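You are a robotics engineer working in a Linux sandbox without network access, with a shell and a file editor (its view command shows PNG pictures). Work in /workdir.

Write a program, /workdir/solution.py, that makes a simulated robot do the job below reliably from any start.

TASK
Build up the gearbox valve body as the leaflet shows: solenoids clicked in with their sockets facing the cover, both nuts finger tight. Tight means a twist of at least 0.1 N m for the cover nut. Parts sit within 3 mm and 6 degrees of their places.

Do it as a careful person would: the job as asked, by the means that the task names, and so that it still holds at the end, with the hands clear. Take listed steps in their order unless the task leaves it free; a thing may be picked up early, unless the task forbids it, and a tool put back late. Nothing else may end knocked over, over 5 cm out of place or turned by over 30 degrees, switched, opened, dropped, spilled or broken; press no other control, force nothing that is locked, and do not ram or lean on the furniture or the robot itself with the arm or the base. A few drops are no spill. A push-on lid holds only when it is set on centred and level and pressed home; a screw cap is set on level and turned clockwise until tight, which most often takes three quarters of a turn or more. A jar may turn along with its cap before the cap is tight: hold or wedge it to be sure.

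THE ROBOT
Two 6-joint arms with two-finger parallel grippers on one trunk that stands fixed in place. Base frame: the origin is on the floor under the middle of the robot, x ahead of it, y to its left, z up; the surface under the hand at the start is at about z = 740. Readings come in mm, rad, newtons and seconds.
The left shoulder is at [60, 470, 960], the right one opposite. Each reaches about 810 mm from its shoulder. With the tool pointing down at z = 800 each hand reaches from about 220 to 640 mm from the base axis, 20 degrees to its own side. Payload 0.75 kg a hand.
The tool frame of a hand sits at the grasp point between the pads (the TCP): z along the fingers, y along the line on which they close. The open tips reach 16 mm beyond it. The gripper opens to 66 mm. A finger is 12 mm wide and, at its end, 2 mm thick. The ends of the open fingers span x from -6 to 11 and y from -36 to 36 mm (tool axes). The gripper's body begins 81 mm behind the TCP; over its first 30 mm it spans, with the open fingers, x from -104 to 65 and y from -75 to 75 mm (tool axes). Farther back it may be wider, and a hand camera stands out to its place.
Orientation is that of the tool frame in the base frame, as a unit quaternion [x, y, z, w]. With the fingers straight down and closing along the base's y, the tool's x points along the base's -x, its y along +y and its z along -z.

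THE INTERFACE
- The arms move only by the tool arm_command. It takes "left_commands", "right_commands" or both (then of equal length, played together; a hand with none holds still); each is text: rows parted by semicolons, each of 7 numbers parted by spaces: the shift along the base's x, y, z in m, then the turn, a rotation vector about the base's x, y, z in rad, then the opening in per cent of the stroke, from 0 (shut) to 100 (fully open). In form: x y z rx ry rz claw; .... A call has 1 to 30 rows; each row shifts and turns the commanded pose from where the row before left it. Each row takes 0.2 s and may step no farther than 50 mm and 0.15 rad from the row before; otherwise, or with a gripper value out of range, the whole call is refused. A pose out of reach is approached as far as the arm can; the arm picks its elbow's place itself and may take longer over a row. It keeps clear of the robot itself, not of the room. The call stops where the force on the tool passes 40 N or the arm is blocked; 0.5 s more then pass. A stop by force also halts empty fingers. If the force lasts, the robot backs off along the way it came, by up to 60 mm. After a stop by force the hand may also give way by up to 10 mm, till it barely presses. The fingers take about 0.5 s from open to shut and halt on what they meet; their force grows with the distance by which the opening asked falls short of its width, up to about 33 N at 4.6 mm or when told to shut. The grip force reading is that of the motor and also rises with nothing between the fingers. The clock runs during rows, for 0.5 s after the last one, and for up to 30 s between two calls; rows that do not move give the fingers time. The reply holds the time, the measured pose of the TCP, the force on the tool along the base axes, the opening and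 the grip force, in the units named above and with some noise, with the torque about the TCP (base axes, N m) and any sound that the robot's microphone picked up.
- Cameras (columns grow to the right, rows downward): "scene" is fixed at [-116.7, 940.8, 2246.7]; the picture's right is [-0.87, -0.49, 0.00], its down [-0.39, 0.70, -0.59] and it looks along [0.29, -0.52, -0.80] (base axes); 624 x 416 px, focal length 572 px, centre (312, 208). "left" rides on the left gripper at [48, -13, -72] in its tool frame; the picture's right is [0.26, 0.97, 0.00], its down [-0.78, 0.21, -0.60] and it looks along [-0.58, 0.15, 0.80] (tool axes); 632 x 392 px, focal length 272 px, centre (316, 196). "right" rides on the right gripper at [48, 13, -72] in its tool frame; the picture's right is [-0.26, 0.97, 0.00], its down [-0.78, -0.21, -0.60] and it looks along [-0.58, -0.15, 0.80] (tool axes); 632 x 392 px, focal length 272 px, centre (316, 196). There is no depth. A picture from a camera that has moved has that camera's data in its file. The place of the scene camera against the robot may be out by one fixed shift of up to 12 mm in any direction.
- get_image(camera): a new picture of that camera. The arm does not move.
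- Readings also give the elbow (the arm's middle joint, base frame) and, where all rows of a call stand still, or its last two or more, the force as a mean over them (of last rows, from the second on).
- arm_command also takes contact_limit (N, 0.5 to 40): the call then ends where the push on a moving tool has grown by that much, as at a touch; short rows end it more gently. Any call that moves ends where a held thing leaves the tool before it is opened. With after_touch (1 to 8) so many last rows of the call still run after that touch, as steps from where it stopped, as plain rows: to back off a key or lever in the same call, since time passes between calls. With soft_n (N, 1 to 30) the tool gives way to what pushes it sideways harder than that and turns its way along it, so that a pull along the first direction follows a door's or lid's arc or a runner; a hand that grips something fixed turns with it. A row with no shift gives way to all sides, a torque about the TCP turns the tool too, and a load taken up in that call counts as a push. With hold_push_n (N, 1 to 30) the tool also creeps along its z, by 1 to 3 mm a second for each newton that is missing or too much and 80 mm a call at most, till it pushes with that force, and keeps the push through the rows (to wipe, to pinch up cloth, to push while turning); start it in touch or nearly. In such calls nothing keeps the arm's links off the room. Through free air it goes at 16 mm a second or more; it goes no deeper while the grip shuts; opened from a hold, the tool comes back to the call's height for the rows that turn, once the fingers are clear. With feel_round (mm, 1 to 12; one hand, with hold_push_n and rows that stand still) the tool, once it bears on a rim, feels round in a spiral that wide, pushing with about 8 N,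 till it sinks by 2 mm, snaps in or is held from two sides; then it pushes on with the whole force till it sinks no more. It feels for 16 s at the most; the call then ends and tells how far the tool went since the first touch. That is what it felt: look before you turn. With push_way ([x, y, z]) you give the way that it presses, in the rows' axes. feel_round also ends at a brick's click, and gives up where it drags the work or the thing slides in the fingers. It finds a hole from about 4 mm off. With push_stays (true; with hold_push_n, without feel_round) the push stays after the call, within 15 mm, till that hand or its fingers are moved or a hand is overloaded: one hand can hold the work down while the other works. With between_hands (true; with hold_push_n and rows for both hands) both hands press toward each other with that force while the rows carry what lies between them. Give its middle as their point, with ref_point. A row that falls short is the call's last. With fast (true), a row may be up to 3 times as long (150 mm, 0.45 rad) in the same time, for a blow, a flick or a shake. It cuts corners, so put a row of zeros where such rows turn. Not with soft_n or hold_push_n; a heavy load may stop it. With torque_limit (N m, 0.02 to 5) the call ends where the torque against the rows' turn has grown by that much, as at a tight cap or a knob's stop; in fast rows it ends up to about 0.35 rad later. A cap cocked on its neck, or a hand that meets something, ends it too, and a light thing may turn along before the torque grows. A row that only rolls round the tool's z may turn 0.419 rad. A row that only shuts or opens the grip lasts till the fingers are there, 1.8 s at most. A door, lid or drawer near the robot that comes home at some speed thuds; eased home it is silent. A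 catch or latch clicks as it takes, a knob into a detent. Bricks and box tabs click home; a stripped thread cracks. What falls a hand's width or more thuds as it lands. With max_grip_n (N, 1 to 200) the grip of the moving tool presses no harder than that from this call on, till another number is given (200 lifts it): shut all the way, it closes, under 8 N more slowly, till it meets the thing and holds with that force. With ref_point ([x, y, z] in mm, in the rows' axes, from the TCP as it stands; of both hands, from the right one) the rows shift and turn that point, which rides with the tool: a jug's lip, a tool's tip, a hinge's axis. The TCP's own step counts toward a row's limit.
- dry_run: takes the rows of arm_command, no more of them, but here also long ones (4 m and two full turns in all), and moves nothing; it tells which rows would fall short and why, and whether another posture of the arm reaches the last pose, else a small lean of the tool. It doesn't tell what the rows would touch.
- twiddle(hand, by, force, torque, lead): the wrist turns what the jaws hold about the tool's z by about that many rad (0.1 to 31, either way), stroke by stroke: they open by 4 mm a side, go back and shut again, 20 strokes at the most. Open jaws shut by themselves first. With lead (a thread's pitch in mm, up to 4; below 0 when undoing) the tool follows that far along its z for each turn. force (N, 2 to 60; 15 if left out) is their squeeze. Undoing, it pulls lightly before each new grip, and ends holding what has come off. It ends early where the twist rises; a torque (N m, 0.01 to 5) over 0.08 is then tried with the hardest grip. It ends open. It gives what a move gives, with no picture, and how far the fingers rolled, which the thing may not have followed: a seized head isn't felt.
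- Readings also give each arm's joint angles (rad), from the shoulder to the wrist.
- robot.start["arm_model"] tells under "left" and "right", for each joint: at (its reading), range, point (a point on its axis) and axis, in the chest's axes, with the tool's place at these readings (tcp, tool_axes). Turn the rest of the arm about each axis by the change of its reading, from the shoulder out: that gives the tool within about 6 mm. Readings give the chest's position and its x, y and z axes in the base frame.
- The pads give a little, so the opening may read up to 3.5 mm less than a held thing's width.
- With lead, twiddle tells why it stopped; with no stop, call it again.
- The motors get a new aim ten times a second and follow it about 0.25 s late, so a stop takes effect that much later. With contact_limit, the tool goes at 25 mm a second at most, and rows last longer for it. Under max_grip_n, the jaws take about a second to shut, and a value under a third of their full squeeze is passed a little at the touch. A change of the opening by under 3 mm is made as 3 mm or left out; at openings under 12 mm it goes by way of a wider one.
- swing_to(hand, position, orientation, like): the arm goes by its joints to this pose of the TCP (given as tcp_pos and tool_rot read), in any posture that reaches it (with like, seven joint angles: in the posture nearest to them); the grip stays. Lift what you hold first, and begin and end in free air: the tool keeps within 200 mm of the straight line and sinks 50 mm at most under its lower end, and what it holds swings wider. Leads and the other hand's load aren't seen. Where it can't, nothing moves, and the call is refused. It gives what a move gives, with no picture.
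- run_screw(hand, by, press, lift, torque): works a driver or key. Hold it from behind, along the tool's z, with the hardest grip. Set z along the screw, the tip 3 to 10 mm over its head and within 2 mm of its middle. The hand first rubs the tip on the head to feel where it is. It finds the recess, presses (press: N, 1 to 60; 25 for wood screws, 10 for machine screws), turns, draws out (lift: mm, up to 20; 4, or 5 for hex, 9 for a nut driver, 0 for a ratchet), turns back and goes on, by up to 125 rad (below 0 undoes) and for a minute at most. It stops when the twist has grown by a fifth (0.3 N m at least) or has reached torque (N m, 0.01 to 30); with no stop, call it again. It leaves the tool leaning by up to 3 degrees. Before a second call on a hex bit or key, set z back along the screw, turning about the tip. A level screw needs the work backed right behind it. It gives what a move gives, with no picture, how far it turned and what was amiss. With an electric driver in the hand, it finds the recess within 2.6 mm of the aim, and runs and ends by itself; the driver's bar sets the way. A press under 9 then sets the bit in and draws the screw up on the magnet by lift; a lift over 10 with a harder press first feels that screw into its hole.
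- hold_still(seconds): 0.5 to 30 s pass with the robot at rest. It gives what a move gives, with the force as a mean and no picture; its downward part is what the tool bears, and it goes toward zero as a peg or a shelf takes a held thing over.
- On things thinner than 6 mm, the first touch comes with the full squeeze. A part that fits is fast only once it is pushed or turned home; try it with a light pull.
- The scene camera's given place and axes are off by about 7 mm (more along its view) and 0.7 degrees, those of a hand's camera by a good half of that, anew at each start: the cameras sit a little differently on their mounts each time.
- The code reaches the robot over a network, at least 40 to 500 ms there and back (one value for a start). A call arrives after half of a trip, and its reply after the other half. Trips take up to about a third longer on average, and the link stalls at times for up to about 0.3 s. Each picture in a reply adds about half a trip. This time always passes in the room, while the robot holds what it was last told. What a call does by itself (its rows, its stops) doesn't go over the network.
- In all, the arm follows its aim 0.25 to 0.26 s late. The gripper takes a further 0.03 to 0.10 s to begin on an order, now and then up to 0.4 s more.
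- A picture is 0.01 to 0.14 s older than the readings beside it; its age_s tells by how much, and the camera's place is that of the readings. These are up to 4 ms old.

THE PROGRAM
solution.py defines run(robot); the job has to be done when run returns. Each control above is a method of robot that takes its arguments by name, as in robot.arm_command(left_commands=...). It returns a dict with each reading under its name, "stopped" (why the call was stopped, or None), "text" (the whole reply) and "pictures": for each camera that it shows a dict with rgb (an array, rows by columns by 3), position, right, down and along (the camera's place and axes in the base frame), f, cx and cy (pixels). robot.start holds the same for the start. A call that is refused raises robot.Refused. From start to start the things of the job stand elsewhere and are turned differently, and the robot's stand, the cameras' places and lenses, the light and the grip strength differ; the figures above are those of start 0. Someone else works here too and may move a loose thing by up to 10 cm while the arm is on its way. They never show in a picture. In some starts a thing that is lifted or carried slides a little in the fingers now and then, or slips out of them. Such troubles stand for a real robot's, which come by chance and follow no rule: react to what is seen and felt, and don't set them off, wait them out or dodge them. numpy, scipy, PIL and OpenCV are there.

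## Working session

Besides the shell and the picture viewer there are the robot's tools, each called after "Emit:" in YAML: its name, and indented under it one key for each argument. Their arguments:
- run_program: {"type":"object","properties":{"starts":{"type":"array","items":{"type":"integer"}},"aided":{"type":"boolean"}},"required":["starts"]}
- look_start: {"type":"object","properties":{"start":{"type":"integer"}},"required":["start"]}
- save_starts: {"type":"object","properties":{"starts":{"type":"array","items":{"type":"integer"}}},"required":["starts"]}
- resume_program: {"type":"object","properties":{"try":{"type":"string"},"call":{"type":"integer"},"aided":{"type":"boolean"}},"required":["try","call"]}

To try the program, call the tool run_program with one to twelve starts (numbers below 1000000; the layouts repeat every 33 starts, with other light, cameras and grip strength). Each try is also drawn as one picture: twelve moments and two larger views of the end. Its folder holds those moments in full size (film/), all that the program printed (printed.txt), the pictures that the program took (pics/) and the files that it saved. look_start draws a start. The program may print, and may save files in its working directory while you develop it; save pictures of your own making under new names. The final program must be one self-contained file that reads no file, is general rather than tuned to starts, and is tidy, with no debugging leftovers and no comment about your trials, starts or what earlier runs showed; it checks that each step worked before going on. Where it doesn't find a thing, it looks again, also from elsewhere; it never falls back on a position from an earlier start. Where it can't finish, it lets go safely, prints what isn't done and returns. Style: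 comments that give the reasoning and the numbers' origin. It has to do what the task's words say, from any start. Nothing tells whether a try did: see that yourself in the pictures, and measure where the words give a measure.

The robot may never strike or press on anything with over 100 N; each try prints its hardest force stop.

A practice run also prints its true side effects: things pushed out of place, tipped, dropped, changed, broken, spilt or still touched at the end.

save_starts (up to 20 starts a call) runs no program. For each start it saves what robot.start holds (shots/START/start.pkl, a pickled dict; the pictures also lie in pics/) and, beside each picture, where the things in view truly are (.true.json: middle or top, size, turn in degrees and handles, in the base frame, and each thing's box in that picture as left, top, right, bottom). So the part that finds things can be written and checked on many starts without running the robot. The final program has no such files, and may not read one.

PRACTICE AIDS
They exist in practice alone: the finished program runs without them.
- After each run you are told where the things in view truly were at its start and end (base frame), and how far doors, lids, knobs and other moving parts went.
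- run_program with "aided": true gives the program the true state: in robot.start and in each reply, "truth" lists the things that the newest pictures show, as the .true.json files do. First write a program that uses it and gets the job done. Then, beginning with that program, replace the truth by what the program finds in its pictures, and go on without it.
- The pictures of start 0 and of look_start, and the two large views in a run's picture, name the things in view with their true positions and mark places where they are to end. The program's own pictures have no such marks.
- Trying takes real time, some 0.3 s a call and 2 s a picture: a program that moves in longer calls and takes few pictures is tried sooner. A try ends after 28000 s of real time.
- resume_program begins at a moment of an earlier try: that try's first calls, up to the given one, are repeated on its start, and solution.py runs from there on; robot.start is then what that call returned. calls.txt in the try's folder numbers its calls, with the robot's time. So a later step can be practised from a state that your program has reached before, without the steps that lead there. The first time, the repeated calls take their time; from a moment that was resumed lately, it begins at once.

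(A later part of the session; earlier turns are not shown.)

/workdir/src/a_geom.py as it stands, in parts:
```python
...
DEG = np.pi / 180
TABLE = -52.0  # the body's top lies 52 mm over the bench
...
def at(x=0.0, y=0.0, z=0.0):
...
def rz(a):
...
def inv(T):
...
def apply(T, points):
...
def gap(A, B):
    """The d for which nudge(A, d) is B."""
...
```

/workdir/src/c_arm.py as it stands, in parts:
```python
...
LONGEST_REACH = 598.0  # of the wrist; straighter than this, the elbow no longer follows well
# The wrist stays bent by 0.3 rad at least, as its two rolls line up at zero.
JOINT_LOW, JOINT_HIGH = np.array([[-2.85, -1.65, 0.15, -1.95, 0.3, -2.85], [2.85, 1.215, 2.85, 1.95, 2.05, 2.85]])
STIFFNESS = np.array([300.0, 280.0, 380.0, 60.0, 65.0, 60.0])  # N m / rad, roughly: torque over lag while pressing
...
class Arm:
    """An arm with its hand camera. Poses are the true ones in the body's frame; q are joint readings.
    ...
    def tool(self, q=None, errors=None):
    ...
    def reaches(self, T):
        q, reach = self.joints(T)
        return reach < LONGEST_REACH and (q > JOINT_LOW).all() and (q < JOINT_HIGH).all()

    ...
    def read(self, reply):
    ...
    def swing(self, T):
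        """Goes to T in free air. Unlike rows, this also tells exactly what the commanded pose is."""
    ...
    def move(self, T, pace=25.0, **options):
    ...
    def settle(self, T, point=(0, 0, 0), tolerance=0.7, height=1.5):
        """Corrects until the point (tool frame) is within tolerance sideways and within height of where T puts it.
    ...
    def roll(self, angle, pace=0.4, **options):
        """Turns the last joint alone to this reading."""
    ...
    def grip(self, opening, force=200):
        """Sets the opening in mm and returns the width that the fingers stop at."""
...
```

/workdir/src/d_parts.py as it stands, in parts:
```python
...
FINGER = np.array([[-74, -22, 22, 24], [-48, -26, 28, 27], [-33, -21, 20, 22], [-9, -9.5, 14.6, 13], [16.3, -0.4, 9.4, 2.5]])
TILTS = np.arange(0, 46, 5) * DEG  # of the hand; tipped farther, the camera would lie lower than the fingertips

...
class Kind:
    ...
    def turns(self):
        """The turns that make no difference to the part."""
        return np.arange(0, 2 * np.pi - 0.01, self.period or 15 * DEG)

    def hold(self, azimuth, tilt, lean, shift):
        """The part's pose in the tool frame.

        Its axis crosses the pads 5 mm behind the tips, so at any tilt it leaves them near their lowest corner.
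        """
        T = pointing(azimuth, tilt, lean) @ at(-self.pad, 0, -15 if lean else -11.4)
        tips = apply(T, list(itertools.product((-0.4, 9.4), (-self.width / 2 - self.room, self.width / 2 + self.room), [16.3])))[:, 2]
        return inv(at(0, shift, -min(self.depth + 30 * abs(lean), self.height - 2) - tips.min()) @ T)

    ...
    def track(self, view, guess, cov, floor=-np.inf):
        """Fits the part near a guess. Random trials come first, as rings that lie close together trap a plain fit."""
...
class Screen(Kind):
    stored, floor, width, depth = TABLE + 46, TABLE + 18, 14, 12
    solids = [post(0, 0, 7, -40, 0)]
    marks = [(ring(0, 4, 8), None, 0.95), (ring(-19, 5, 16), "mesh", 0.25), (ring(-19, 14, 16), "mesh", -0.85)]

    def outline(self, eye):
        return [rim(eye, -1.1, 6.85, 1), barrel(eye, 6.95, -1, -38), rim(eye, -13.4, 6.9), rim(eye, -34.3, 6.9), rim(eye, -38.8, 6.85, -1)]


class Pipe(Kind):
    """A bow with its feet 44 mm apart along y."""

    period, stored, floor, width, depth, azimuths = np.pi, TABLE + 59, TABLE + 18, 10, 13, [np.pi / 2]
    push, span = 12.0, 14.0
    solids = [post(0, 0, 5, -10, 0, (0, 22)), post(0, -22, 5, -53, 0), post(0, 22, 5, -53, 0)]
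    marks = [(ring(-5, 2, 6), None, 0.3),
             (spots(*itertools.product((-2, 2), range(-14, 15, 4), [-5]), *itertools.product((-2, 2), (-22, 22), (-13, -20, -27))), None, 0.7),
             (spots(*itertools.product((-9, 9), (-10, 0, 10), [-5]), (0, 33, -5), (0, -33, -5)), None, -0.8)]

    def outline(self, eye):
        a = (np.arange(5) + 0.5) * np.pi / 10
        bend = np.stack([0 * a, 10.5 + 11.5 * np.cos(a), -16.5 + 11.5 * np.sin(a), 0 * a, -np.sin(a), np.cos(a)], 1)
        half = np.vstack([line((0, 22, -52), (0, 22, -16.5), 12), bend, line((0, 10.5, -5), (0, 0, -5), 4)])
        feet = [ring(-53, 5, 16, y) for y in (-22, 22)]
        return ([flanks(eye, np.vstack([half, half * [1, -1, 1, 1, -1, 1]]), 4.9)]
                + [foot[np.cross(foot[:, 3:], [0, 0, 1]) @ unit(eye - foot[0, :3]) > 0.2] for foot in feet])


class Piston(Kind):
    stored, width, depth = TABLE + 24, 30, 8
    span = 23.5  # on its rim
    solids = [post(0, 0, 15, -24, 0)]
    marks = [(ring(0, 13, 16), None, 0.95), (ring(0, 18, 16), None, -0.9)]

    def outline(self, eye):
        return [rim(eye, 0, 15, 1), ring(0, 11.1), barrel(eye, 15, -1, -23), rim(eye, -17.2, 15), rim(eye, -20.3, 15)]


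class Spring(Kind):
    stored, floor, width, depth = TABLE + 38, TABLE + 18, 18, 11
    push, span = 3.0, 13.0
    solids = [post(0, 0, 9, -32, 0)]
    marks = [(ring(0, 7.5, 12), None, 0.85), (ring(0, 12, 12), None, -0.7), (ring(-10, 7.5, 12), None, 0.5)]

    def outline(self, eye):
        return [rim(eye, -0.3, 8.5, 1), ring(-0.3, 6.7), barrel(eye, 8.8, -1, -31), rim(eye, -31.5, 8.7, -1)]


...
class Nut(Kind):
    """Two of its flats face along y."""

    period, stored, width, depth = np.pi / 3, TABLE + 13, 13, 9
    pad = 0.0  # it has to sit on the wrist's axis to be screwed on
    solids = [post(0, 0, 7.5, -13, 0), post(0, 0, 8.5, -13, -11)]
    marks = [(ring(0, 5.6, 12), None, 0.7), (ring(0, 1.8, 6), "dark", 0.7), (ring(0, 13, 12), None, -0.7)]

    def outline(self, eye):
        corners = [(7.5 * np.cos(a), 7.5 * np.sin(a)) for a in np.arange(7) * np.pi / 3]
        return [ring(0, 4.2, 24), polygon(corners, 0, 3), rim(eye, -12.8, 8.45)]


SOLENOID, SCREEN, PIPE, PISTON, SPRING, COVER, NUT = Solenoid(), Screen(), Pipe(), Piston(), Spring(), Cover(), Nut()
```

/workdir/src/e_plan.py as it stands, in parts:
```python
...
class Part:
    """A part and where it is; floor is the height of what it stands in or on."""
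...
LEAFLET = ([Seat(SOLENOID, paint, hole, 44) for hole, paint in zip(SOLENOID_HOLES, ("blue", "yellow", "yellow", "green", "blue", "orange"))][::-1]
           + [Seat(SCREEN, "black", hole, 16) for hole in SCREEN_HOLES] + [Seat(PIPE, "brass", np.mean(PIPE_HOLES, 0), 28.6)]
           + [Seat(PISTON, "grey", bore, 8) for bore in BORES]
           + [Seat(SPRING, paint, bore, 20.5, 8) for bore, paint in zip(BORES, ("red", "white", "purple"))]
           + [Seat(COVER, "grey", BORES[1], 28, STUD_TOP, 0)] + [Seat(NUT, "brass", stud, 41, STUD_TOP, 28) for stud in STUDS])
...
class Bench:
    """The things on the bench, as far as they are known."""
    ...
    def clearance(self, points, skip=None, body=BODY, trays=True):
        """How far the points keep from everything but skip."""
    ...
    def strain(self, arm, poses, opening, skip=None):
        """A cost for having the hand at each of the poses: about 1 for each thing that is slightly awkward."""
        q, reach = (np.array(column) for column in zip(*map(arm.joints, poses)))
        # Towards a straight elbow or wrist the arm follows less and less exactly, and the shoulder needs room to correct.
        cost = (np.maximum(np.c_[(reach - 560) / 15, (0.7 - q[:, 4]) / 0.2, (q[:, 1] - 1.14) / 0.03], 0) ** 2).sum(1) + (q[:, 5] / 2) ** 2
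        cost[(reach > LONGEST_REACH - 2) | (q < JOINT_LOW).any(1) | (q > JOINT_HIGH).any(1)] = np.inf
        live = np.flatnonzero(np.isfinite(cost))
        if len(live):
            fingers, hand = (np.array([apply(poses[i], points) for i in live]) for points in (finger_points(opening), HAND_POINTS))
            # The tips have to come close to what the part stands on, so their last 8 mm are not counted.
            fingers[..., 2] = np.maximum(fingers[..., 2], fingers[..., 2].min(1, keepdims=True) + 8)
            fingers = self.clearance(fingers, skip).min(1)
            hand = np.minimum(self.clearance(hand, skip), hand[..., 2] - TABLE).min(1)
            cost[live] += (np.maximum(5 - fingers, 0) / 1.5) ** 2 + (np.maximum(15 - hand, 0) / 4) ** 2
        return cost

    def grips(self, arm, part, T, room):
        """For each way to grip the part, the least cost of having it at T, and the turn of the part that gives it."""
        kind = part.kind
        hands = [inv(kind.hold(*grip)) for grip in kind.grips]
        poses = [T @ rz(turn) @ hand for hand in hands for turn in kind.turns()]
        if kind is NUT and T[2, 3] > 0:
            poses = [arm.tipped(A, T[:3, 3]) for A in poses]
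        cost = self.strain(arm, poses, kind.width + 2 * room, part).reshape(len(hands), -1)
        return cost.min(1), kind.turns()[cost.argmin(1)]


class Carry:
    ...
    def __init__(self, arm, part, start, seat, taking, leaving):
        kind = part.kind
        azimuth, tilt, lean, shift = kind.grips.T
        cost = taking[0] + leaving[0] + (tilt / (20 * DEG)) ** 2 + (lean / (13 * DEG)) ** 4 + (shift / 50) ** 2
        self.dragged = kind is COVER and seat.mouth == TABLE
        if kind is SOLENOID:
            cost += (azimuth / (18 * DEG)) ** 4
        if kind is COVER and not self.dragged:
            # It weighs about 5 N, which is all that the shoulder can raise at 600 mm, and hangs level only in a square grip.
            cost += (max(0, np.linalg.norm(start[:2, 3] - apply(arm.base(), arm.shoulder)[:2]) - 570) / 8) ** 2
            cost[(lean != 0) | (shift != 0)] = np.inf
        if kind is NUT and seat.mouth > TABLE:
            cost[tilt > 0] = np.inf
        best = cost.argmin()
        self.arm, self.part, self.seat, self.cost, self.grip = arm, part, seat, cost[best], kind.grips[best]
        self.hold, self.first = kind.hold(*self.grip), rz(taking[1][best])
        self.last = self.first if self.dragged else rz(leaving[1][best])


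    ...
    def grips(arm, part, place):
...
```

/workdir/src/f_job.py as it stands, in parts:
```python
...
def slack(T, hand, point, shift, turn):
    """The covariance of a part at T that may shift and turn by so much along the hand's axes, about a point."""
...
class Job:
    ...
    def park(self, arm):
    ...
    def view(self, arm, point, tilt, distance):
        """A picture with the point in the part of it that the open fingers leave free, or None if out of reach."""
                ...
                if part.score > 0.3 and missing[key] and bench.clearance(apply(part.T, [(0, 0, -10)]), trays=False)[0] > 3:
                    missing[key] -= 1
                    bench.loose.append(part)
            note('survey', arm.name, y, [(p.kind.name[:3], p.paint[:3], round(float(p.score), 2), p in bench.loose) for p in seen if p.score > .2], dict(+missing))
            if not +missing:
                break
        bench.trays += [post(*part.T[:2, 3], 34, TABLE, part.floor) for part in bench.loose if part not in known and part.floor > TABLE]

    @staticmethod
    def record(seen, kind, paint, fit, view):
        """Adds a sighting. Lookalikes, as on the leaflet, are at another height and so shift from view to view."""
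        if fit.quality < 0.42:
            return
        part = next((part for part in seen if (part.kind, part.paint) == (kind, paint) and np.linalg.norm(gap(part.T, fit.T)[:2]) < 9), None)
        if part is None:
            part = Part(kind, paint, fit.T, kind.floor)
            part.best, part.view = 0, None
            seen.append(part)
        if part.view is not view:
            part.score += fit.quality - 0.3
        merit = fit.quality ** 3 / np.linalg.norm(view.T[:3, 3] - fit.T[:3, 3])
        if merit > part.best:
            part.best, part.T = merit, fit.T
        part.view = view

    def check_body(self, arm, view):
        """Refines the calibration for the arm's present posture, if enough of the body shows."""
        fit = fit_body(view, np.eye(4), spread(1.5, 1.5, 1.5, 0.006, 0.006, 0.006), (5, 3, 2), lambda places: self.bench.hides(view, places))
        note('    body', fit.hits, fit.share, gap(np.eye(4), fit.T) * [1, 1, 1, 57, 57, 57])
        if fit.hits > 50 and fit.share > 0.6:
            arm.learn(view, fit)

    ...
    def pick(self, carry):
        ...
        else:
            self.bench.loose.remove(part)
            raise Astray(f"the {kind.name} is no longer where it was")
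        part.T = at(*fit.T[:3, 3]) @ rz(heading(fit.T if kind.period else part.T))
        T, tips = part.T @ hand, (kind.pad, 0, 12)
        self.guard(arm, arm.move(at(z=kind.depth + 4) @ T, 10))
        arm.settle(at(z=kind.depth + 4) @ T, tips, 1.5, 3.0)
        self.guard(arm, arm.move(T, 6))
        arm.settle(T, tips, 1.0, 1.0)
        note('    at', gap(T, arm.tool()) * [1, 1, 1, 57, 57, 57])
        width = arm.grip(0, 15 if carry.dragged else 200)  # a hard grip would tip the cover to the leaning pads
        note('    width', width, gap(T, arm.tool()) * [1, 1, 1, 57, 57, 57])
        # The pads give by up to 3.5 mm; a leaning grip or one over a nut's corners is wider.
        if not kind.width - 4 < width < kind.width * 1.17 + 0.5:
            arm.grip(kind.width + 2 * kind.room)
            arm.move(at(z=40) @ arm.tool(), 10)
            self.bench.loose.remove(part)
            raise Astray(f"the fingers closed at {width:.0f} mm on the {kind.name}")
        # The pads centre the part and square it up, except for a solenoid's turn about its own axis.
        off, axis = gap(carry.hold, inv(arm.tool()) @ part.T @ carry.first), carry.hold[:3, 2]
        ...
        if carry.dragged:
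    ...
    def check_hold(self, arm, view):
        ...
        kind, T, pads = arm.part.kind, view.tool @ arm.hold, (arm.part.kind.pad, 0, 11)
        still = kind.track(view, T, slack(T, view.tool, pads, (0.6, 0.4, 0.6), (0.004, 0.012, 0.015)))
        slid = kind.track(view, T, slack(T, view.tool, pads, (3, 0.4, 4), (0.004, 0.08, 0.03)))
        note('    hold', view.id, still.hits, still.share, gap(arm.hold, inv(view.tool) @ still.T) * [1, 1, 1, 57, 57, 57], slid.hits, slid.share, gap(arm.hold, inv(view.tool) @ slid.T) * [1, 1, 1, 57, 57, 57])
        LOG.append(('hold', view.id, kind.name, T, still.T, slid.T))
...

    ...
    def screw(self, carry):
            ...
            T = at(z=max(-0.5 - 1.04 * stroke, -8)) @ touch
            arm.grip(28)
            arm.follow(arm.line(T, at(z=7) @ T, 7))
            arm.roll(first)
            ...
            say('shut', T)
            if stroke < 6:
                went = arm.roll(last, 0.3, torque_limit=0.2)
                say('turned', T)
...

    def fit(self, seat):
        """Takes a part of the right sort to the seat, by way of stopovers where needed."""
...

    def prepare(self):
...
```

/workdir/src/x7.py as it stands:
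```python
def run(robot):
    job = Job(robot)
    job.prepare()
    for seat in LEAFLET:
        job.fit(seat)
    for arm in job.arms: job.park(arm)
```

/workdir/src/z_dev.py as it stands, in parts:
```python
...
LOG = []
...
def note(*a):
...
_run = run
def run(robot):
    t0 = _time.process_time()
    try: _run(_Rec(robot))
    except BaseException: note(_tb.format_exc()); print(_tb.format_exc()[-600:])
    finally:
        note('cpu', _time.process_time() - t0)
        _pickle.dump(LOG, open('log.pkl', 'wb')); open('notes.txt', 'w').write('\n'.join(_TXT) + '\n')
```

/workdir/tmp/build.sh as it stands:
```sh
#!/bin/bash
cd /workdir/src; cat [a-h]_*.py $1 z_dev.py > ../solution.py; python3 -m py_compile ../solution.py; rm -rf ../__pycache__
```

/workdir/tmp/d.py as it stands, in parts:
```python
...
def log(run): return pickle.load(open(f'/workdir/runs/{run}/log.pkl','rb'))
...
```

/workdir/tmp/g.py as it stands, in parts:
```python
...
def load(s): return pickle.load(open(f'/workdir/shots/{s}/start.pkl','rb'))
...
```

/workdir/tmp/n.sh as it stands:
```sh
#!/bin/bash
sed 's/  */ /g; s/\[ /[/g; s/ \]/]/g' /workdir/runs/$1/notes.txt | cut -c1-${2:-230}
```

```bash
cd /workdir/tmp; cat > s7.py <<'E'
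from d import *
for run in sorted(glob.glob(f'/workdir/runs/{sys.argv[1]}*')):
    run=run.split('/')[-1]; F={'left':[],'right':[]}
    for e in log(run):
        if e[0]=='call' and e[2]=='arm_command':
            for n in F:
                if n+'_commands' in e[3] and e[3][n+'_commands'].endswith(' 0.000000') and e[4][n+'_opening']>5: F[n].append(e[4][n+'_gripper_force'])
    print(run,{n:np.percentile(F[n],[10,50,90]) for n in F})
E
python3 s7.py 024; for s in 0 3 5 7 9 11 21 26; do ./n.sh 024_start$s 150 | grep -v '^ body\|^survey' | awk '/^pipe/{f=1} /^piston/{f=0} f' | grep "width\|press 12" | tr '\n' ' '; echo; done; python3 -c "
from g import *
m=load(0)['arm_model']['right']; print(m)" | cut -c1-1200
```

```text
024_start0 {'left': array([32.6, 33. , 33.4]), 'right': array([32.6, 33. , 33.3])}
024_start11 {'left': array([29.6 , 30.  , 30.39]), 'right': array([29.6 , 30.1 , 30.44])}
024_start21 {'left': array([28.6, 29. , 29.4]), 'right': array([28.6 , 28.95, 29.4 ])}
024_start26 {'left': array([32.6, 33. , 33.4]), 'right': array([32.62, 33.1 , 33.4 ])}
024_start3 {'left': array([32.7, 33. , 33.4]), 'right': array([32.7, 33. , 33.4])}
024_start5 {'left': array([32.6, 33. , 33.4]), 'right': array([32.6, 33. , 33.4])}
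024_start7 {'left': array([28.6, 29. , 29.4]), 'right': array([28.6, 29. , 29.4])}
024_start9 {'left': array([23.6, 24. , 24.4]), 'right': array([23.6, 24. , 24.4])}
 width 8.5 [-0.38 -0.02 0.85 0.13 0.09 0.05]  press 12.0 [0.07 0.91 0.14 0.11 -0.07 0.27] [-0.9 -1.7 13.6] 8.5 
 width 8.4 [-0.29 -0.38 -0.29 0.23 -0.22 0.14]  press 12.0 [0.55 -0.27 -0.47 0.16 0.14 0.04] [-1.9 -1.9 16.1] 8.4 
 width 8.5 [1.66 0.18 -0.65 -0.07 -0.14 -0.3]  press 12.0 [-1.1 -1.81 -6.86 -0.07 0.21 0.02] [0.2 -0.2 8.9] 6.5  press 12.5 [-0.56 0.02 -0.6 -0.17 -0.16 0.37] [-0.7 -0.1 16.5] 14.2 
 width 8.3 [0.24 -0.02 -0.76 0.07 -0.05 -0.07]  press 12.0 [-4.71 0.02 -8.77 -0.38 0.71 0.2] [0.5 2.4 6.7] 5.6 
 width 8.6 [0.05 -1.44 -0.25 -0.13 -0.04 0.39]  press 12.0 [1.07 -0.15 -0.84 0.29 -0.13 0.17] [3.1 3.7 12.7] 8.6 
 width 8.6 [0.77 -0.73 0.05 0.19 -0.18 0.07]  press 12.0 [0.94 -0.11 -0.37 0.11 -0.25 -0.04] [-1.7 -2.3 14.3] 8.6  press 12.5 [-0.34 0.16 -0.83 -0.23 -0.05 -0.07] [-1.5 -1.8 16.4] 13.4 
 width 8.4 [-0.04 -0.12 -0.15 0.32 -0.25 -0.07]  press 12.0 [2.05 -0.34 -2.22 -0.03 -0.13 -0.01] [3.5 1.8 13.1] 2.7 
 width 8.4 [0.3 0.92 -0.5 -0.05 0.01 -0.14]  press 12.0 [-0.78 -0.64 -6.01 0.1 -0.06 0.26] [2. 2.1 8.5] 6.5  press 12.5 [-1.82 0.66 -0.07 -0.04 -0.02 0.11] [1.2 2.1 15.3] 14.3 
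{'at': [0.87528, 0.11292, 0.0, 1.3165, -0.0014, 1.72857, 0.87005], 'range': [[-3.05433, 3.05433], [-1.81514, 1.22173], [0.0, 0.0], [0.03491, 3.10669], [-3.05433, 3.05433], [-1.8326, 2.19911], [-3.05433, 3.05433]], 'point': [[60.0, -470.0, -48.1], [60.0, -470.0, 0.0], [60.0, -470.0, 0.0], [119.6, -398.6, 291.4], [246.5, -246.6, 319.5], [309.9, -170.6, 333.6], [308.9, -172.0, 228.9]], 'axis': [[0.0, 0.0, 1.0], [-0.7677, 0.6408, 0.0], [0.0, 0.0, 0.0], [-0.7677, 0.6408, 0.0], [0.6344, 0.7601, 0.1408], [-0.7676, 0.641, -0.0014], [-0.0095, -0.0135, -0.9999]], 'slides': [False, False, False, False, False, False, False], 'tcp': [308.1, -173.3, 133.9], 'tool_axes': [[-1.0, -0.0042, 0.0087], [-0.0044, 0.9999, -0.0134], [-0.0087, -0.0135, -0.9999]]}
```

```bash
cd /workdir/tmp; for s in 30 2 20; do ./n.sh 022_start$s 260 | grep -A1 "^ #" | grep -v "^--" | cut -c1-220; done | head -20; ./n.sh 024_start0 200 | grep '^ open\|^ shut' | head -14
```

```text
 #207 t=421.8 arm_command stopped in row 17 (left hand): the torque grew by the amount asked; the commanded pose is now the measured one ['stopped in row 17 (left hand): the torque grew by the amount asked; the commanded
 turned [2.96 3.99 -0.83] -1.61 [-0.3 1.9 -2.7] [-0.06, -0.05, -0.1] 12.2
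 #298 t=595.5 arm_command stopped in row 15 (right hand): the torque grew by the amount asked; the commanded pose is now the measured one ['stopped in row 15 (right hand): the torque grew by the amount asked; the command
 turned [1.34 -0.93 -4.25] 0.96 [0.1 -0.8 -1.2] [0.0, 0.04, -0.05] 12.4
 #194 t=394.6 arm_command stopped in row 17 (left hand): the torque grew by the amount asked; the commanded pose is now the measured one ['stopped in row 17 (left hand): the torque grew by the amount asked; the commanded
 turned [-0.28 -2.29 -1.45] -1.69 [0.3 -0.2 -1.2] [-0.02, 0.02, 0.02] 12.7
 #291 t=574.8 arm_command stopped in row 16 (left hand): the torque grew by the amount asked; the commanded pose is now the measured one ['stopped in row 16 (left hand): the torque grew by the amount asked; the commanded
 turned [-1.23 -1.48 -2.05] -1.42 [0. -1.3 -2.3] [0.15, 0.18, 0.03] 12.7
 #154 t=248.8 arm_command stopped in row 3 (left hand): the held thing left the tool; the commanded pose is now the measured one ['stopped in row 3 (left hand): the held thing left the tool; the commanded pose is now the
 on [3.4 2.78 1.8] -0.24 [-1.3 -0.1 4.] [0.01, 0.04, -0.03] 0.0
 #409 t=603.3 arm_command stopped in row 17 (left hand): the torque grew by the amount asked; the commanded pose is now the measured one ['stopped in row 17 (left hand): the torque grew by the amount asked; the commanded
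 turned [3.09 3.8 -1.22] -1.59 [-0.4 3. -2.9] [-0.12, -0.09, -0.08] 12.2
 #563 t=858.0 arm_command stopped in row 16 (right hand): the torque grew by the amount asked; the commanded pose is now the measured one ['stopped in row 16 (right hand): the torque grew by the amount asked; the command
 turned [1.66 -0.57 -1.54] 1.38 [0.8 1.7 -0.7] [-0.05, 0.08, 0.11] 12.5
 open [-1.07 0.78 0.46] 2.62 [0. -0.1 1.3] [0.1, 0.09, -0.01] 27.9
 shut [0.63 -0.03 0.08] 2.62 [-2.5 1.1 -0.1] [0.05, 0.13, -0.01] 12.2
 open [-0.07 0.49 0.3] 2.62 [0.8 -0.4 2.7] [0.11, 0.12, -0.01] 28.2
 shut [0.33 0.79 -0.2] 2.62 [-0.4 1.2 3.1] [0.1, 0.02, 0.01] 12.2
 open [0.63 -0.22 0.03] 2.62 [1. 0.1 2.1] [0.12, 0.11, 0.01] 28.2
 shut [0.73 -0.12 -0.27] 2.62 [1.5 -1.3 5.4] [0.03, 0.2, -0.02] 12.2
 open [0.03 0.88 0.27] 2.62 [0.6 -0.7 1.6] [0.11, 0.14, -0.04] 28.2
 shut [0.23 1.08 -0.23] 2.62 [-1.7 1.2 1.3] [0.06, -0.01, 0.01] 12.2
 open [0.02 0.97 -0.18] 2.62 [-0.7 0. 1.] [0.04, 0.12, 0.03] 28.2
 shut [-0.08 1.06 -0.38] 2.62 [-0.5 0.8 4.4] [0.0, 0.18, 0.02] 12.2
 open [-0.09 0.28 -0.13] 2.62 [0.5 -0.5 2.3] [0.11, 0.08, -0.06] 28.2
 shut [0.31 0.49 -0.43] 2.61 [-1.2 1.5 2.9] [0.06, -0.03, -0.01] 12.2
 open [-0.09 0.09 -0.32] 2.62 [0.4 -0.2 1.1] [0.1, 0.13, -0.02] 28.2
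 shut [0.61 0.17 -0.59] 2.62 [-1.8 0.6 9.4] [-0.02, -0.13, 0.0] 12.2
```

```bash
cd /workdir/tmp; for s in 9 7 11 3; do ./n.sh 024_start$s 200 | grep '^ step' | python3 -c "
import sys,re
R=[[float(x) for x in re.findall(r'-?\d+\.?\d*',l)] for l in sys.stdin][:43]
print(' '.join('%.2f:%.2f/%.1f'%(r[3],r[9],r[10]) for r in R[29:]))"; done;  ./n.sh 024_start11 200 | grep -v '^ body\|^ step\|^ open\|^ shut\|^ turned' | awk '/^nut/{f=1} f' | cut -c1-130 | grep "^nut\|pull\|misfit\|#"; ./n.sh 024_start5 200 | grep -v '^ body\|^ open\|^ shut\|^ turned' | awk '/^nut/{f=1} f' | grep -c step
```

```text
-1.03:0.02/12.2 -1.15:-0.01/12.2 -1.28:0.02/12.2 -1.39:0.14/12.2 -1.49:0.24/12.5 -1.62:0.25/12.7 -1.74:0.28/13.5 -1.87:0.18/13.8 -2.00:0.15/14.0 -2.12:0.12/13.8 -2.25:0.05/13.8 -2.37:0.01/13.0 -2.50:0.02/12.5 -2.59:0.20/12.5
-1.03:0.03/12.1 -1.15:0.00/12.1 -1.26:0.10/12.1 -1.37:0.25/12.2 -1.49:0.33/12.4 -1.62:0.22/13.0 -1.73:0.24/13.3 -1.86:0.22/13.7 -2.00:0.07/12.8 -2.12:0.06/12.1 -2.23:0.20/11.5 -2.35:0.19/11.5 -2.47:0.21/11.2 -2.57:0.41/11.2
-1.03:0.01/12.2 -1.15:0.05/12.2 -1.27:0.07/12.2 -1.40:-0.01/12.2 -1.50:0.18/12.2 -1.61:0.30/12.2 -1.73:0.26/12.5 -1.86:0.24/13.1 -1.99:0.17/13.4 -2.11:0.16/13.4 -2.24:0.04/12.5 -2.36:0.08/11.8 -2.48:0.18/11.5 -2.59:0.21/11.5
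-0.99:0.29/13.6 -1.12:0.22/13.6 -1.27:0.00/13.2 -1.39:-0.04/12.4 -1.51:-0.02/11.6 -1.61:0.15/11.2 -1.74:0.12/11.2 -1.83:0.42/11.2
nut brass right stop [-165. -40.] [0. 35. 0. 0.] 5.04 0.0 0.0 call 642
nut brass left [-34.2 113.1] [0. 0. 0. 0.] 0.05 -60.0 -60.0 call 665
 pull [0.23 -1.03 1.72] -2.62 [10.6 -6.8 -15.4] [-0.12, -0.24, 0.03] 12.2
 misfit 794 49 0.96 0.96 [-0.16 -0.18 -0.09 0.04 0.01 -7.02] 0.85
nut brass right stop [-165. -40.] [0. 35. 0. 0.] 5.53 0.0 0.0 call 794
nut brass left [-34.2 -42.9] [0. 0. 0. 0.] 1.6 -60.0 -60.0 call 814
 pull [-0. -0.01 3.34] -2.62 [5. -5.3 -18.] [-0.13, -0.22, -0.04] 12.5
 misfit 937 48 0.94 0.94 [0.06 0.29 0.31 0.11 0.17 -8.72] 0.82
100
```

```bash
cd /workdir/tmp; cat > s8.py <<'E'
import sys,re,collections,glob
import numpy as np
np.set_printoptions(suppress=True,precision=1,linewidth=200)
num=lambda l:[float(x) for x in re.findall(r'-?\d+\.?\d*',l)]
for f in sorted(glob.glob(f'/workdir/runs/{sys.argv[1]}*/notes.txt')):
    for l in open(f):
        m=re.match(r'(solenoid|screen|pipe|piston|spring|cover|nut) \w+ (left|right) (stop)?',l)
        if m: cur=(m[1],m[2],m[3] or ''); first=True
        elif l.startswith('    hold') and first:
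            first=False; w=num(l); a=np.array(w[3:9]); b=np.array(w[11:17])
            if w[2]<.55 or w[10]>w[2]+.12 or abs(a[:3]).max()>2: print(f.split('/')[3],cur,int(w[0]),w[2],a,w[10],b)
E
python3 s8.py 024
```

```text
024_start0 ('pipe', 'right', '') 276 0.57 [-0.1 -0.1 -0.2  0.2 -0.4 -0.9] 0.71 [-1.2  0.2  1.   0.1  4.4 -1.5]
024_start21 ('solenoid', 'left', '') 196 0.5 [ 1.9 -0.2  0.8  0.  -0.5  1.5] 0.74 [ 2.1 -0.2  2.9  0.3 -2.7  1.7]
024_start21 ('solenoid', 'left', '') 248 0.43 [ 2.  -0.3  0.8  0.  -0.1  0.1] 0.71 [ 0.8 -0.   6.2  0.   0.7 -0.9]
024_start21 ('pipe', 'right', '') 371 0.25 [ 0.4 -0.2 -0.   0.1  0.5 -0.1] 0.38 [-1.7 -0.1  0.1 -0.1  5.7  0.7]
024_start26 ('solenoid', 'left', '') 74 0.48 [ 1.3  0.1  1.   0.2 -1.   0.5] 0.81 [ 1.8  0.1  1.6  0.3 -4.5  0.3]
024_start26 ('solenoid', 'left', '') 206 0.49 [ 1.7 -0.4  0.6 -0.1 -1.1  0.2] 0.79 [ 0.7  0.1  6.6 -0.1 -1.3 -1.1]
024_start3 ('solenoid', 'left', '') 246 0.55 [-0.3 -0.4  1.2  0.1  1.2 -0.1] 0.68 [-0.6 -0.2  2.3  0.1  1.8 -0.4]
024_start3 ('pipe', 'right', '') 335 0.41 [ 0.  -0.1 -0.1  0.  -0.2 -0.6] 0.42 [ 3.4 -0.  -1.5  0.  -8.1 -1.6]
024_start5 ('pipe', 'right', '') 352 0.52 [-0.   0.2  0.2 -0.  -0.6  0.2] 0.74 [ 2.7  0.3 -0.6 -0.1 -4.2  0.7]
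024_start7 ('spring', 'right', '') 547 0.63 [-0.1  0.1  0.8  0.  -0.5 -0.1] 0.79 [-2.5 -0.2  4.  -0.   4.4  0.3]
024_start9 ('solenoid', 'left', '') 74 0.85 [ 0.6  0.   2.1 -0.1 -1.  -0.2] 0.84 [ 0.5  0.1  2.3 -0.1 -1.  -0.1]
024_start9 ('spring', 'left', '') 508 0.62 [-0.1 -0.1  0.2 -0.  -0.2 -0. ] 0.75 [-1.  -0.   1.2  0.   0.8  0. ]
```

```bash
cd /workdir; cp -r src tmp/src_024; python3 - <<'E'
import re
def sub(f,a,b,n=1):
    s=open('src/'+f).read(); assert s.count(a)>=1,(f,a); open('src/'+f,'w').write(s.replace(a,b) if n==0 else s.replace(a,b,n))
# --- arm
sub('c_arm.py','''# The wrist stays bent by 0.3 rad at least, as its two rolls line up at zero.
JOINT_LOW, JOINT_HIGH = np.array([[-2.85, -1.65, 0.15, -1.95, 0.3, -2.85]''','''# The wrist stays bent, as its two rolls line up at zero.
JOINT_LOW, JOINT_HIGH = np.array([[-2.85, -1.65, 0.15, -1.95, 0.14, -2.85]''')
sub('c_arm.py','''        return reach < LONGEST_REACH and (q > JOINT_LOW).all() and (q < JOINT_HIGH).all()''','''        return reach < LONGEST_REACH and q[4] > 0.3 and (q > JOINT_LOW).all() and (q < JOINT_HIGH).all()''')
# --- parts
sub('d_parts.py',"TILTS = np.arange(0, 46, 5) * DEG  # of the hand; tipped farther, the camera would lie lower than the fingertips","TILTS = np.arange(0, 56, 5) * DEG  # of the hand; tipped farther, the camera would meet the bench")
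sub('d_parts.py',"return inv(at(0, shift, -min(self.depth + 30 * abs(lean), self.height - 2) - tips.min()) @ T)","depth = min(self.depth + 30 * abs(lean), self.height - 2)\n        return inv(at(shift * np.cos(azimuth), shift * np.sin(azimuth), -depth - tips.min()) @ T)")
sub('d_parts.py',"stored, floor, width, depth = TABLE + 46, TABLE + 18, 14, 12","stored, floor, width, depth = TABLE + 46, TABLE + 18, 14, 14")
sub('d_parts.py',"np.pi, TABLE + 59, TABLE + 18, 10, 13, [np.pi / 2]","np.pi, TABLE + 59, TABLE + 18, 10, 11.5, [np.pi / 2]")
sub('d_parts.py',"stored, width, depth = TABLE + 24, 30, 8\n","stored, width, depth, shifts = TABLE + 24, 30, 13, [0.0, -6.0, -12.0]\n")
sub('d_parts.py',"stored, floor, width, depth = TABLE + 38, TABLE + 18, 18, 11","stored, floor, width, depth = TABLE + 38, TABLE + 18, 18, 15")
sub('d_parts.py',"period, stored, width, depth = np.pi / 3, TABLE + 13, 13, 9","period, stored, width, depth, shifts = np.pi / 3, TABLE + 13, 13, 9.5, [0.0, -4.0]")
sub('d_parts.py','''        return np.arange(0, 2 * np.pi - 0.01, self.period or 15 * DEG)
''','''        return np.arange(0, 2 * np.pi - 0.01, self.period if self.period >= np.pi else 15 * DEG)
''')
sub('d_parts.py','"""The turns that make no difference to the part."""','"""The turns that make no difference to the part; a nut turns to suit the pads."""')
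# --- plan
sub('e_plan.py','''        cost[(reach > LONGEST_REACH - 2) | (q < JOINT_LOW).any(1) | (q > JOINT_HIGH).any(1)] = np.inf
''','''        cost[(reach > LONGEST_REACH - 1) | (q < JOINT_LOW).any(1) | (q > JOINT_HIGH).any(1) | (q[:, 4] + arm.errors[4] < JOINT_LOW[4])] = np.inf
''')
sub('e_plan.py','''            cost[live] += (np.maximum(5 - fingers, 0) / 1.5) ** 2 + (np.maximum(15 - hand, 0) / 4) ** 2
''','''            cost[live] += (np.maximum(5 - fingers, 0) / 1.5) ** 2 + (np.maximum(15 - hand, 0) / 4) ** 2
            cost[live[(fingers < -2) | (hand < 2)]] = np.inf
''')
sub('e_plan.py','''        return cost.min(1), kind.turns()[cost.argmin(1)]
''','''        if kind is NUT and T is part.T:
            cost += np.tile([0, 1.5, np.inf, 1.5], 6)  # pads that meet two corners do not turn it
        return cost.min(1), kind.turns()[cost.argmin(1)]
''')
sub('e_plan.py',"(lean / (13 * DEG)) ** 4 + (shift / 50) ** 2","(lean / (13 * DEG)) ** 4 + (shift / min(50, kind.size / 3 if kind is not COVER else 50)) ** 2")
sub('e_plan.py',"(shift / min(50, kind.size / 3 if kind is not COVER else 50)) ** 2","(shift / (50 if kind is COVER else kind.size / 3)) ** 2")
sub('e_plan.py','''        if kind is NUT and seat.mouth > TABLE:
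            cost[tilt > 0] = np.inf
''','''        if seat.mouth > TABLE:
            cost[(shift != 0) | (tilt > 0) & (kind is NUT)] = np.inf
''')
# --- job
sub('f_job.py','''        arm.settle(T, tips, 1.0, 1.0)
        note('    at', gap(T, arm.tool()) * [1, 1, 1, 57, 57, 57])
        width = arm.grip(0, 15 if carry.dragged else 200)  # a hard grip would tip the cover to the leaning pads
        note('    width', width, gap(T, arm.tool()) * [1, 1, 1, 57, 57, 57])
        # The pads give by up to 3.5 mm; a leaning grip or one over a nut's corners is wider.
        if not kind.width - 4 < width < kind.width * 1.17 + 0.5:
            arm.grip(kind.width + 2 * kind.room)
            arm.move(at(z=40) @ arm.tool(), 10)
''','''        for _ in range(3):
            arm.settle(T, tips, 1.0, 1.0)
            note('    at', gap(T, arm.tool()) * [1, 1, 1, 57, 57, 57])
            width = arm.grip(0, 15 if carry.dragged else 200)  # a hard grip would tip the cover to the leaning pads
            note('    width', width, gap(T, arm.tool()) * [1, 1, 1, 57, 57, 57])
            # The pads give by up to 3.5 mm; a leaning grip is wider. The hand may creep up as they close.
            if 0.95 * kind.width - 4 < width < kind.width * 1.12 and gap(T, arm.tool())[2] < 2:
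                break
            arm.grip(kind.width + 2 * kind.room)
        else:
            arm.move(at(z=40) @ arm.tool(), 10)
''')
sub('f_job.py','''        still = kind.track(view, T, slack(T, view.tool, pads, (0.6, 0.4, 0.6), (0.004, 0.012, 0.015)))
        slid = kind.track(view, T, slack(T, view.tool, pads, (3, 0.4, 4), (0.004, 0.08, 0.03)))
''','''        rolls = 0.03 * (kind is PIPE)  # its bar can roll between the pads
        still = kind.track(view, T, slack(T, view.tool, pads, (0.6, 0.4, 0.6), (0.004 + rolls / 2, 0.012, 0.015)))
        slid = kind.track(view, T, slack(T, view.tool, pads, (3, 0.4, 4), (0.004 + 3 * rolls, 0.08, 0.03)))
''')
s=open('src/f_job.py').read()
a=s.index("            if stroke < 6:\n"); b=s.index("        arm.grip(28)\n        arm.swing(at(z=35)")
s=s[:a]+'''            if self.twist(arm, last):
                break
'''+s[b:]
s=s.replace('''    def fit(self, seat):''','''    @staticmethod
    def twist(arm, last):
        """Turns the nut until the wrist reads last. Returns whether it has come tight on the way."""
        free, way = arm.width, arm.side
        while way * (last - arm.q[5]) > 0.1:
            if arm.roll(last, 0.18, torque_limit=0.15) or "torque" not in (arm.reply["stopped"] or ""):
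                break
            # A stop takes the twist off again, so it is put back and measured. From about 0.25 N m on, the nut's
            # corners prise the pads apart instead.
            arm.roll(arm.q[5] + 0.22 * way, 0.06)
            note('    tight?', arm.q[5], arm.reply[arm.name + '_moment'], arm.width, free)
            if arm.reply[arm.name + "_moment"][2] > 0.17 or arm.width > free + 0.9:
                return True
        return False

    def fit(self, seat):''')
open('src/f_job.py','w').write(s)
E
cd tmp; cat > a34.py <<'E'
# best plan cost for a piston / nut over a grid of places, with the body full of solenoids
from d import *
from g import load
class R: pass
r=R(); r.start=load(0); arms=[Arm(r,'left'),Arm(r,'right')]
by=int(sys.argv[1]); K={'nut':NUT,'piston':PISTON}[sys.argv[2]]
for a in arms: a.errors[12:14]=[-2.5,30-by]
B=Bench(); B.fitted=[Part(s.kind,s.paint,s.T,0) for s in LEAFLET[:9]]
for y in range(by+60,by-400,-40):
    out=[]
    for x in range(600,801,20):
        p=Part(K,'x',at(x-492.5,y-by,K.stored)@rz(27*DEG),TABLE); B.loose=[p]
        if B.clearance(apply(p.T,[(0,0,-10)]),p)[0]<K.size+3: out.append('  ##'); continue
        az,tilt,lean,shift=K.grips.T
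        c=min((B.grips(a,p,p.T,K.room)[0]+(tilt/20/DEG)**2+(shift/(K.size/3))**2).min() for a in arms)
        out.append('%4.0f'%c if c<999 else '   -')
    print('%4d'%y,''.join(out))
E
time OMP_NUM_THREADS=1 python3 a34.py 80 nut & OMP_NUM_THREADS=1 python3 a34.py 80 piston > o.txt; wait; cat o.txt
```

```text
 140    -   -   -   -   8   9  17   -   -   -   -
 100    -   -   -   -  19  24   -   -   -   -   -
  60    -   -   -   -   -   -   -   -   -   -   -
  20    -   -   -   -   -   -   -   -   -   -   -
 -20    -   -   -   -   -   -   -   -   -   -   -
 -60   19  11  18  19  27   -   -   -   -   -   -
-100    3   3   4   6   9  18   -   -   -   -   -
-140    1   2   2   4   6   9  17   -   -   -   -
-180    1   1   2   2   4   6   9  18   -   -   -
-220    0   1   1   2   2   4   6  11  26   -   -
-260    0   0   1   1   2   3   4   7  14   -   -
-300    0   0   1   1   2   2   4   6  10  20   -
 140    -  16   -  10   7   9  15   -   -   -   -
 100    -   -   -   -  11  16   -   -   -   -   -
  60    -   -   -   -   -   -   -   -   -   -   -
  20    -   -   -   -   -   -   -   -   -   -   -
 -20    -   -   -   -   -   -   -   -   -   -   -
 -60    -   7   8  11  20   -   -   -   -   -   -
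-100    2   3   4   6   9  15   -   -   -   -   -
-140    1   2   2   4   6   9  15  27   -   -   -
-180    1   1   2   2   4   6   9  15   -   -   -
-220    0   1   1   2   3   4   6  10  19   -   -
-260    0   0   1   1   2   3   4   7  12  24   -
-300    0   0   1   1   2   2   4   6   9  16   -
real	0m10.784s
user	0m10.531s
sys	0m0.123s
```

```bash
cd /workdir; python3 - <<'E'
s=open('src/z_dev.py').read()
s=s.replace("print(_tb.format_exc()[-600:])","print(_tb.format_exc()[-90:])")
open('src/z_dev.py','w').write(s)
open('src/x7.py','w').write('''def run(robot):
    job = Job(robot)
    job.prepare()
    LOG.append(('bench', [(p.kind.name, p.paint, p.T, p.floor) for p in job.bench.loose], job.bench.trays, [a.errors.copy() for a in job.arms]))
    for seat in LEAFLET:
        job.fit(seat)
    for arm in job.arms: job.park(arm)
''')
E
tmp/build.sh x7.py; cd tmp; OMP_NUM_THREADS=1 python3 a32.py 1 4 2>&1 | cut -c1-400
```

```text
1 80 348 36s sol L45/8|sol L35/5|sol L25/3|sol L15/3|sol L15/3|sol L20/2|scr L25/2|scr R15/1|pip R15/2|pis R5/0 L0/2|pis R40/8|pis R0/0 L5/2|spr R0/0 L0/0|spr R0/0 L0/0|spr L30/3|cov L15/5|nut?|nut?
4 80 374 39s sol L10/0 L45/10|sol L10/0 L30/5|sol L20/5|sol L15/4|sol L10/3|sol L10/3|scr L25/2|scr R15/1|pip R10/1|pis R20/1 L0/2|pis R0/0 L0/2|pis R10/0 L5/2|spr R0/0 L0/0|spr R0/0 L0/0|spr R0/0 L5/0|cov L10~6/1 L5/1|nut?|nut?
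```

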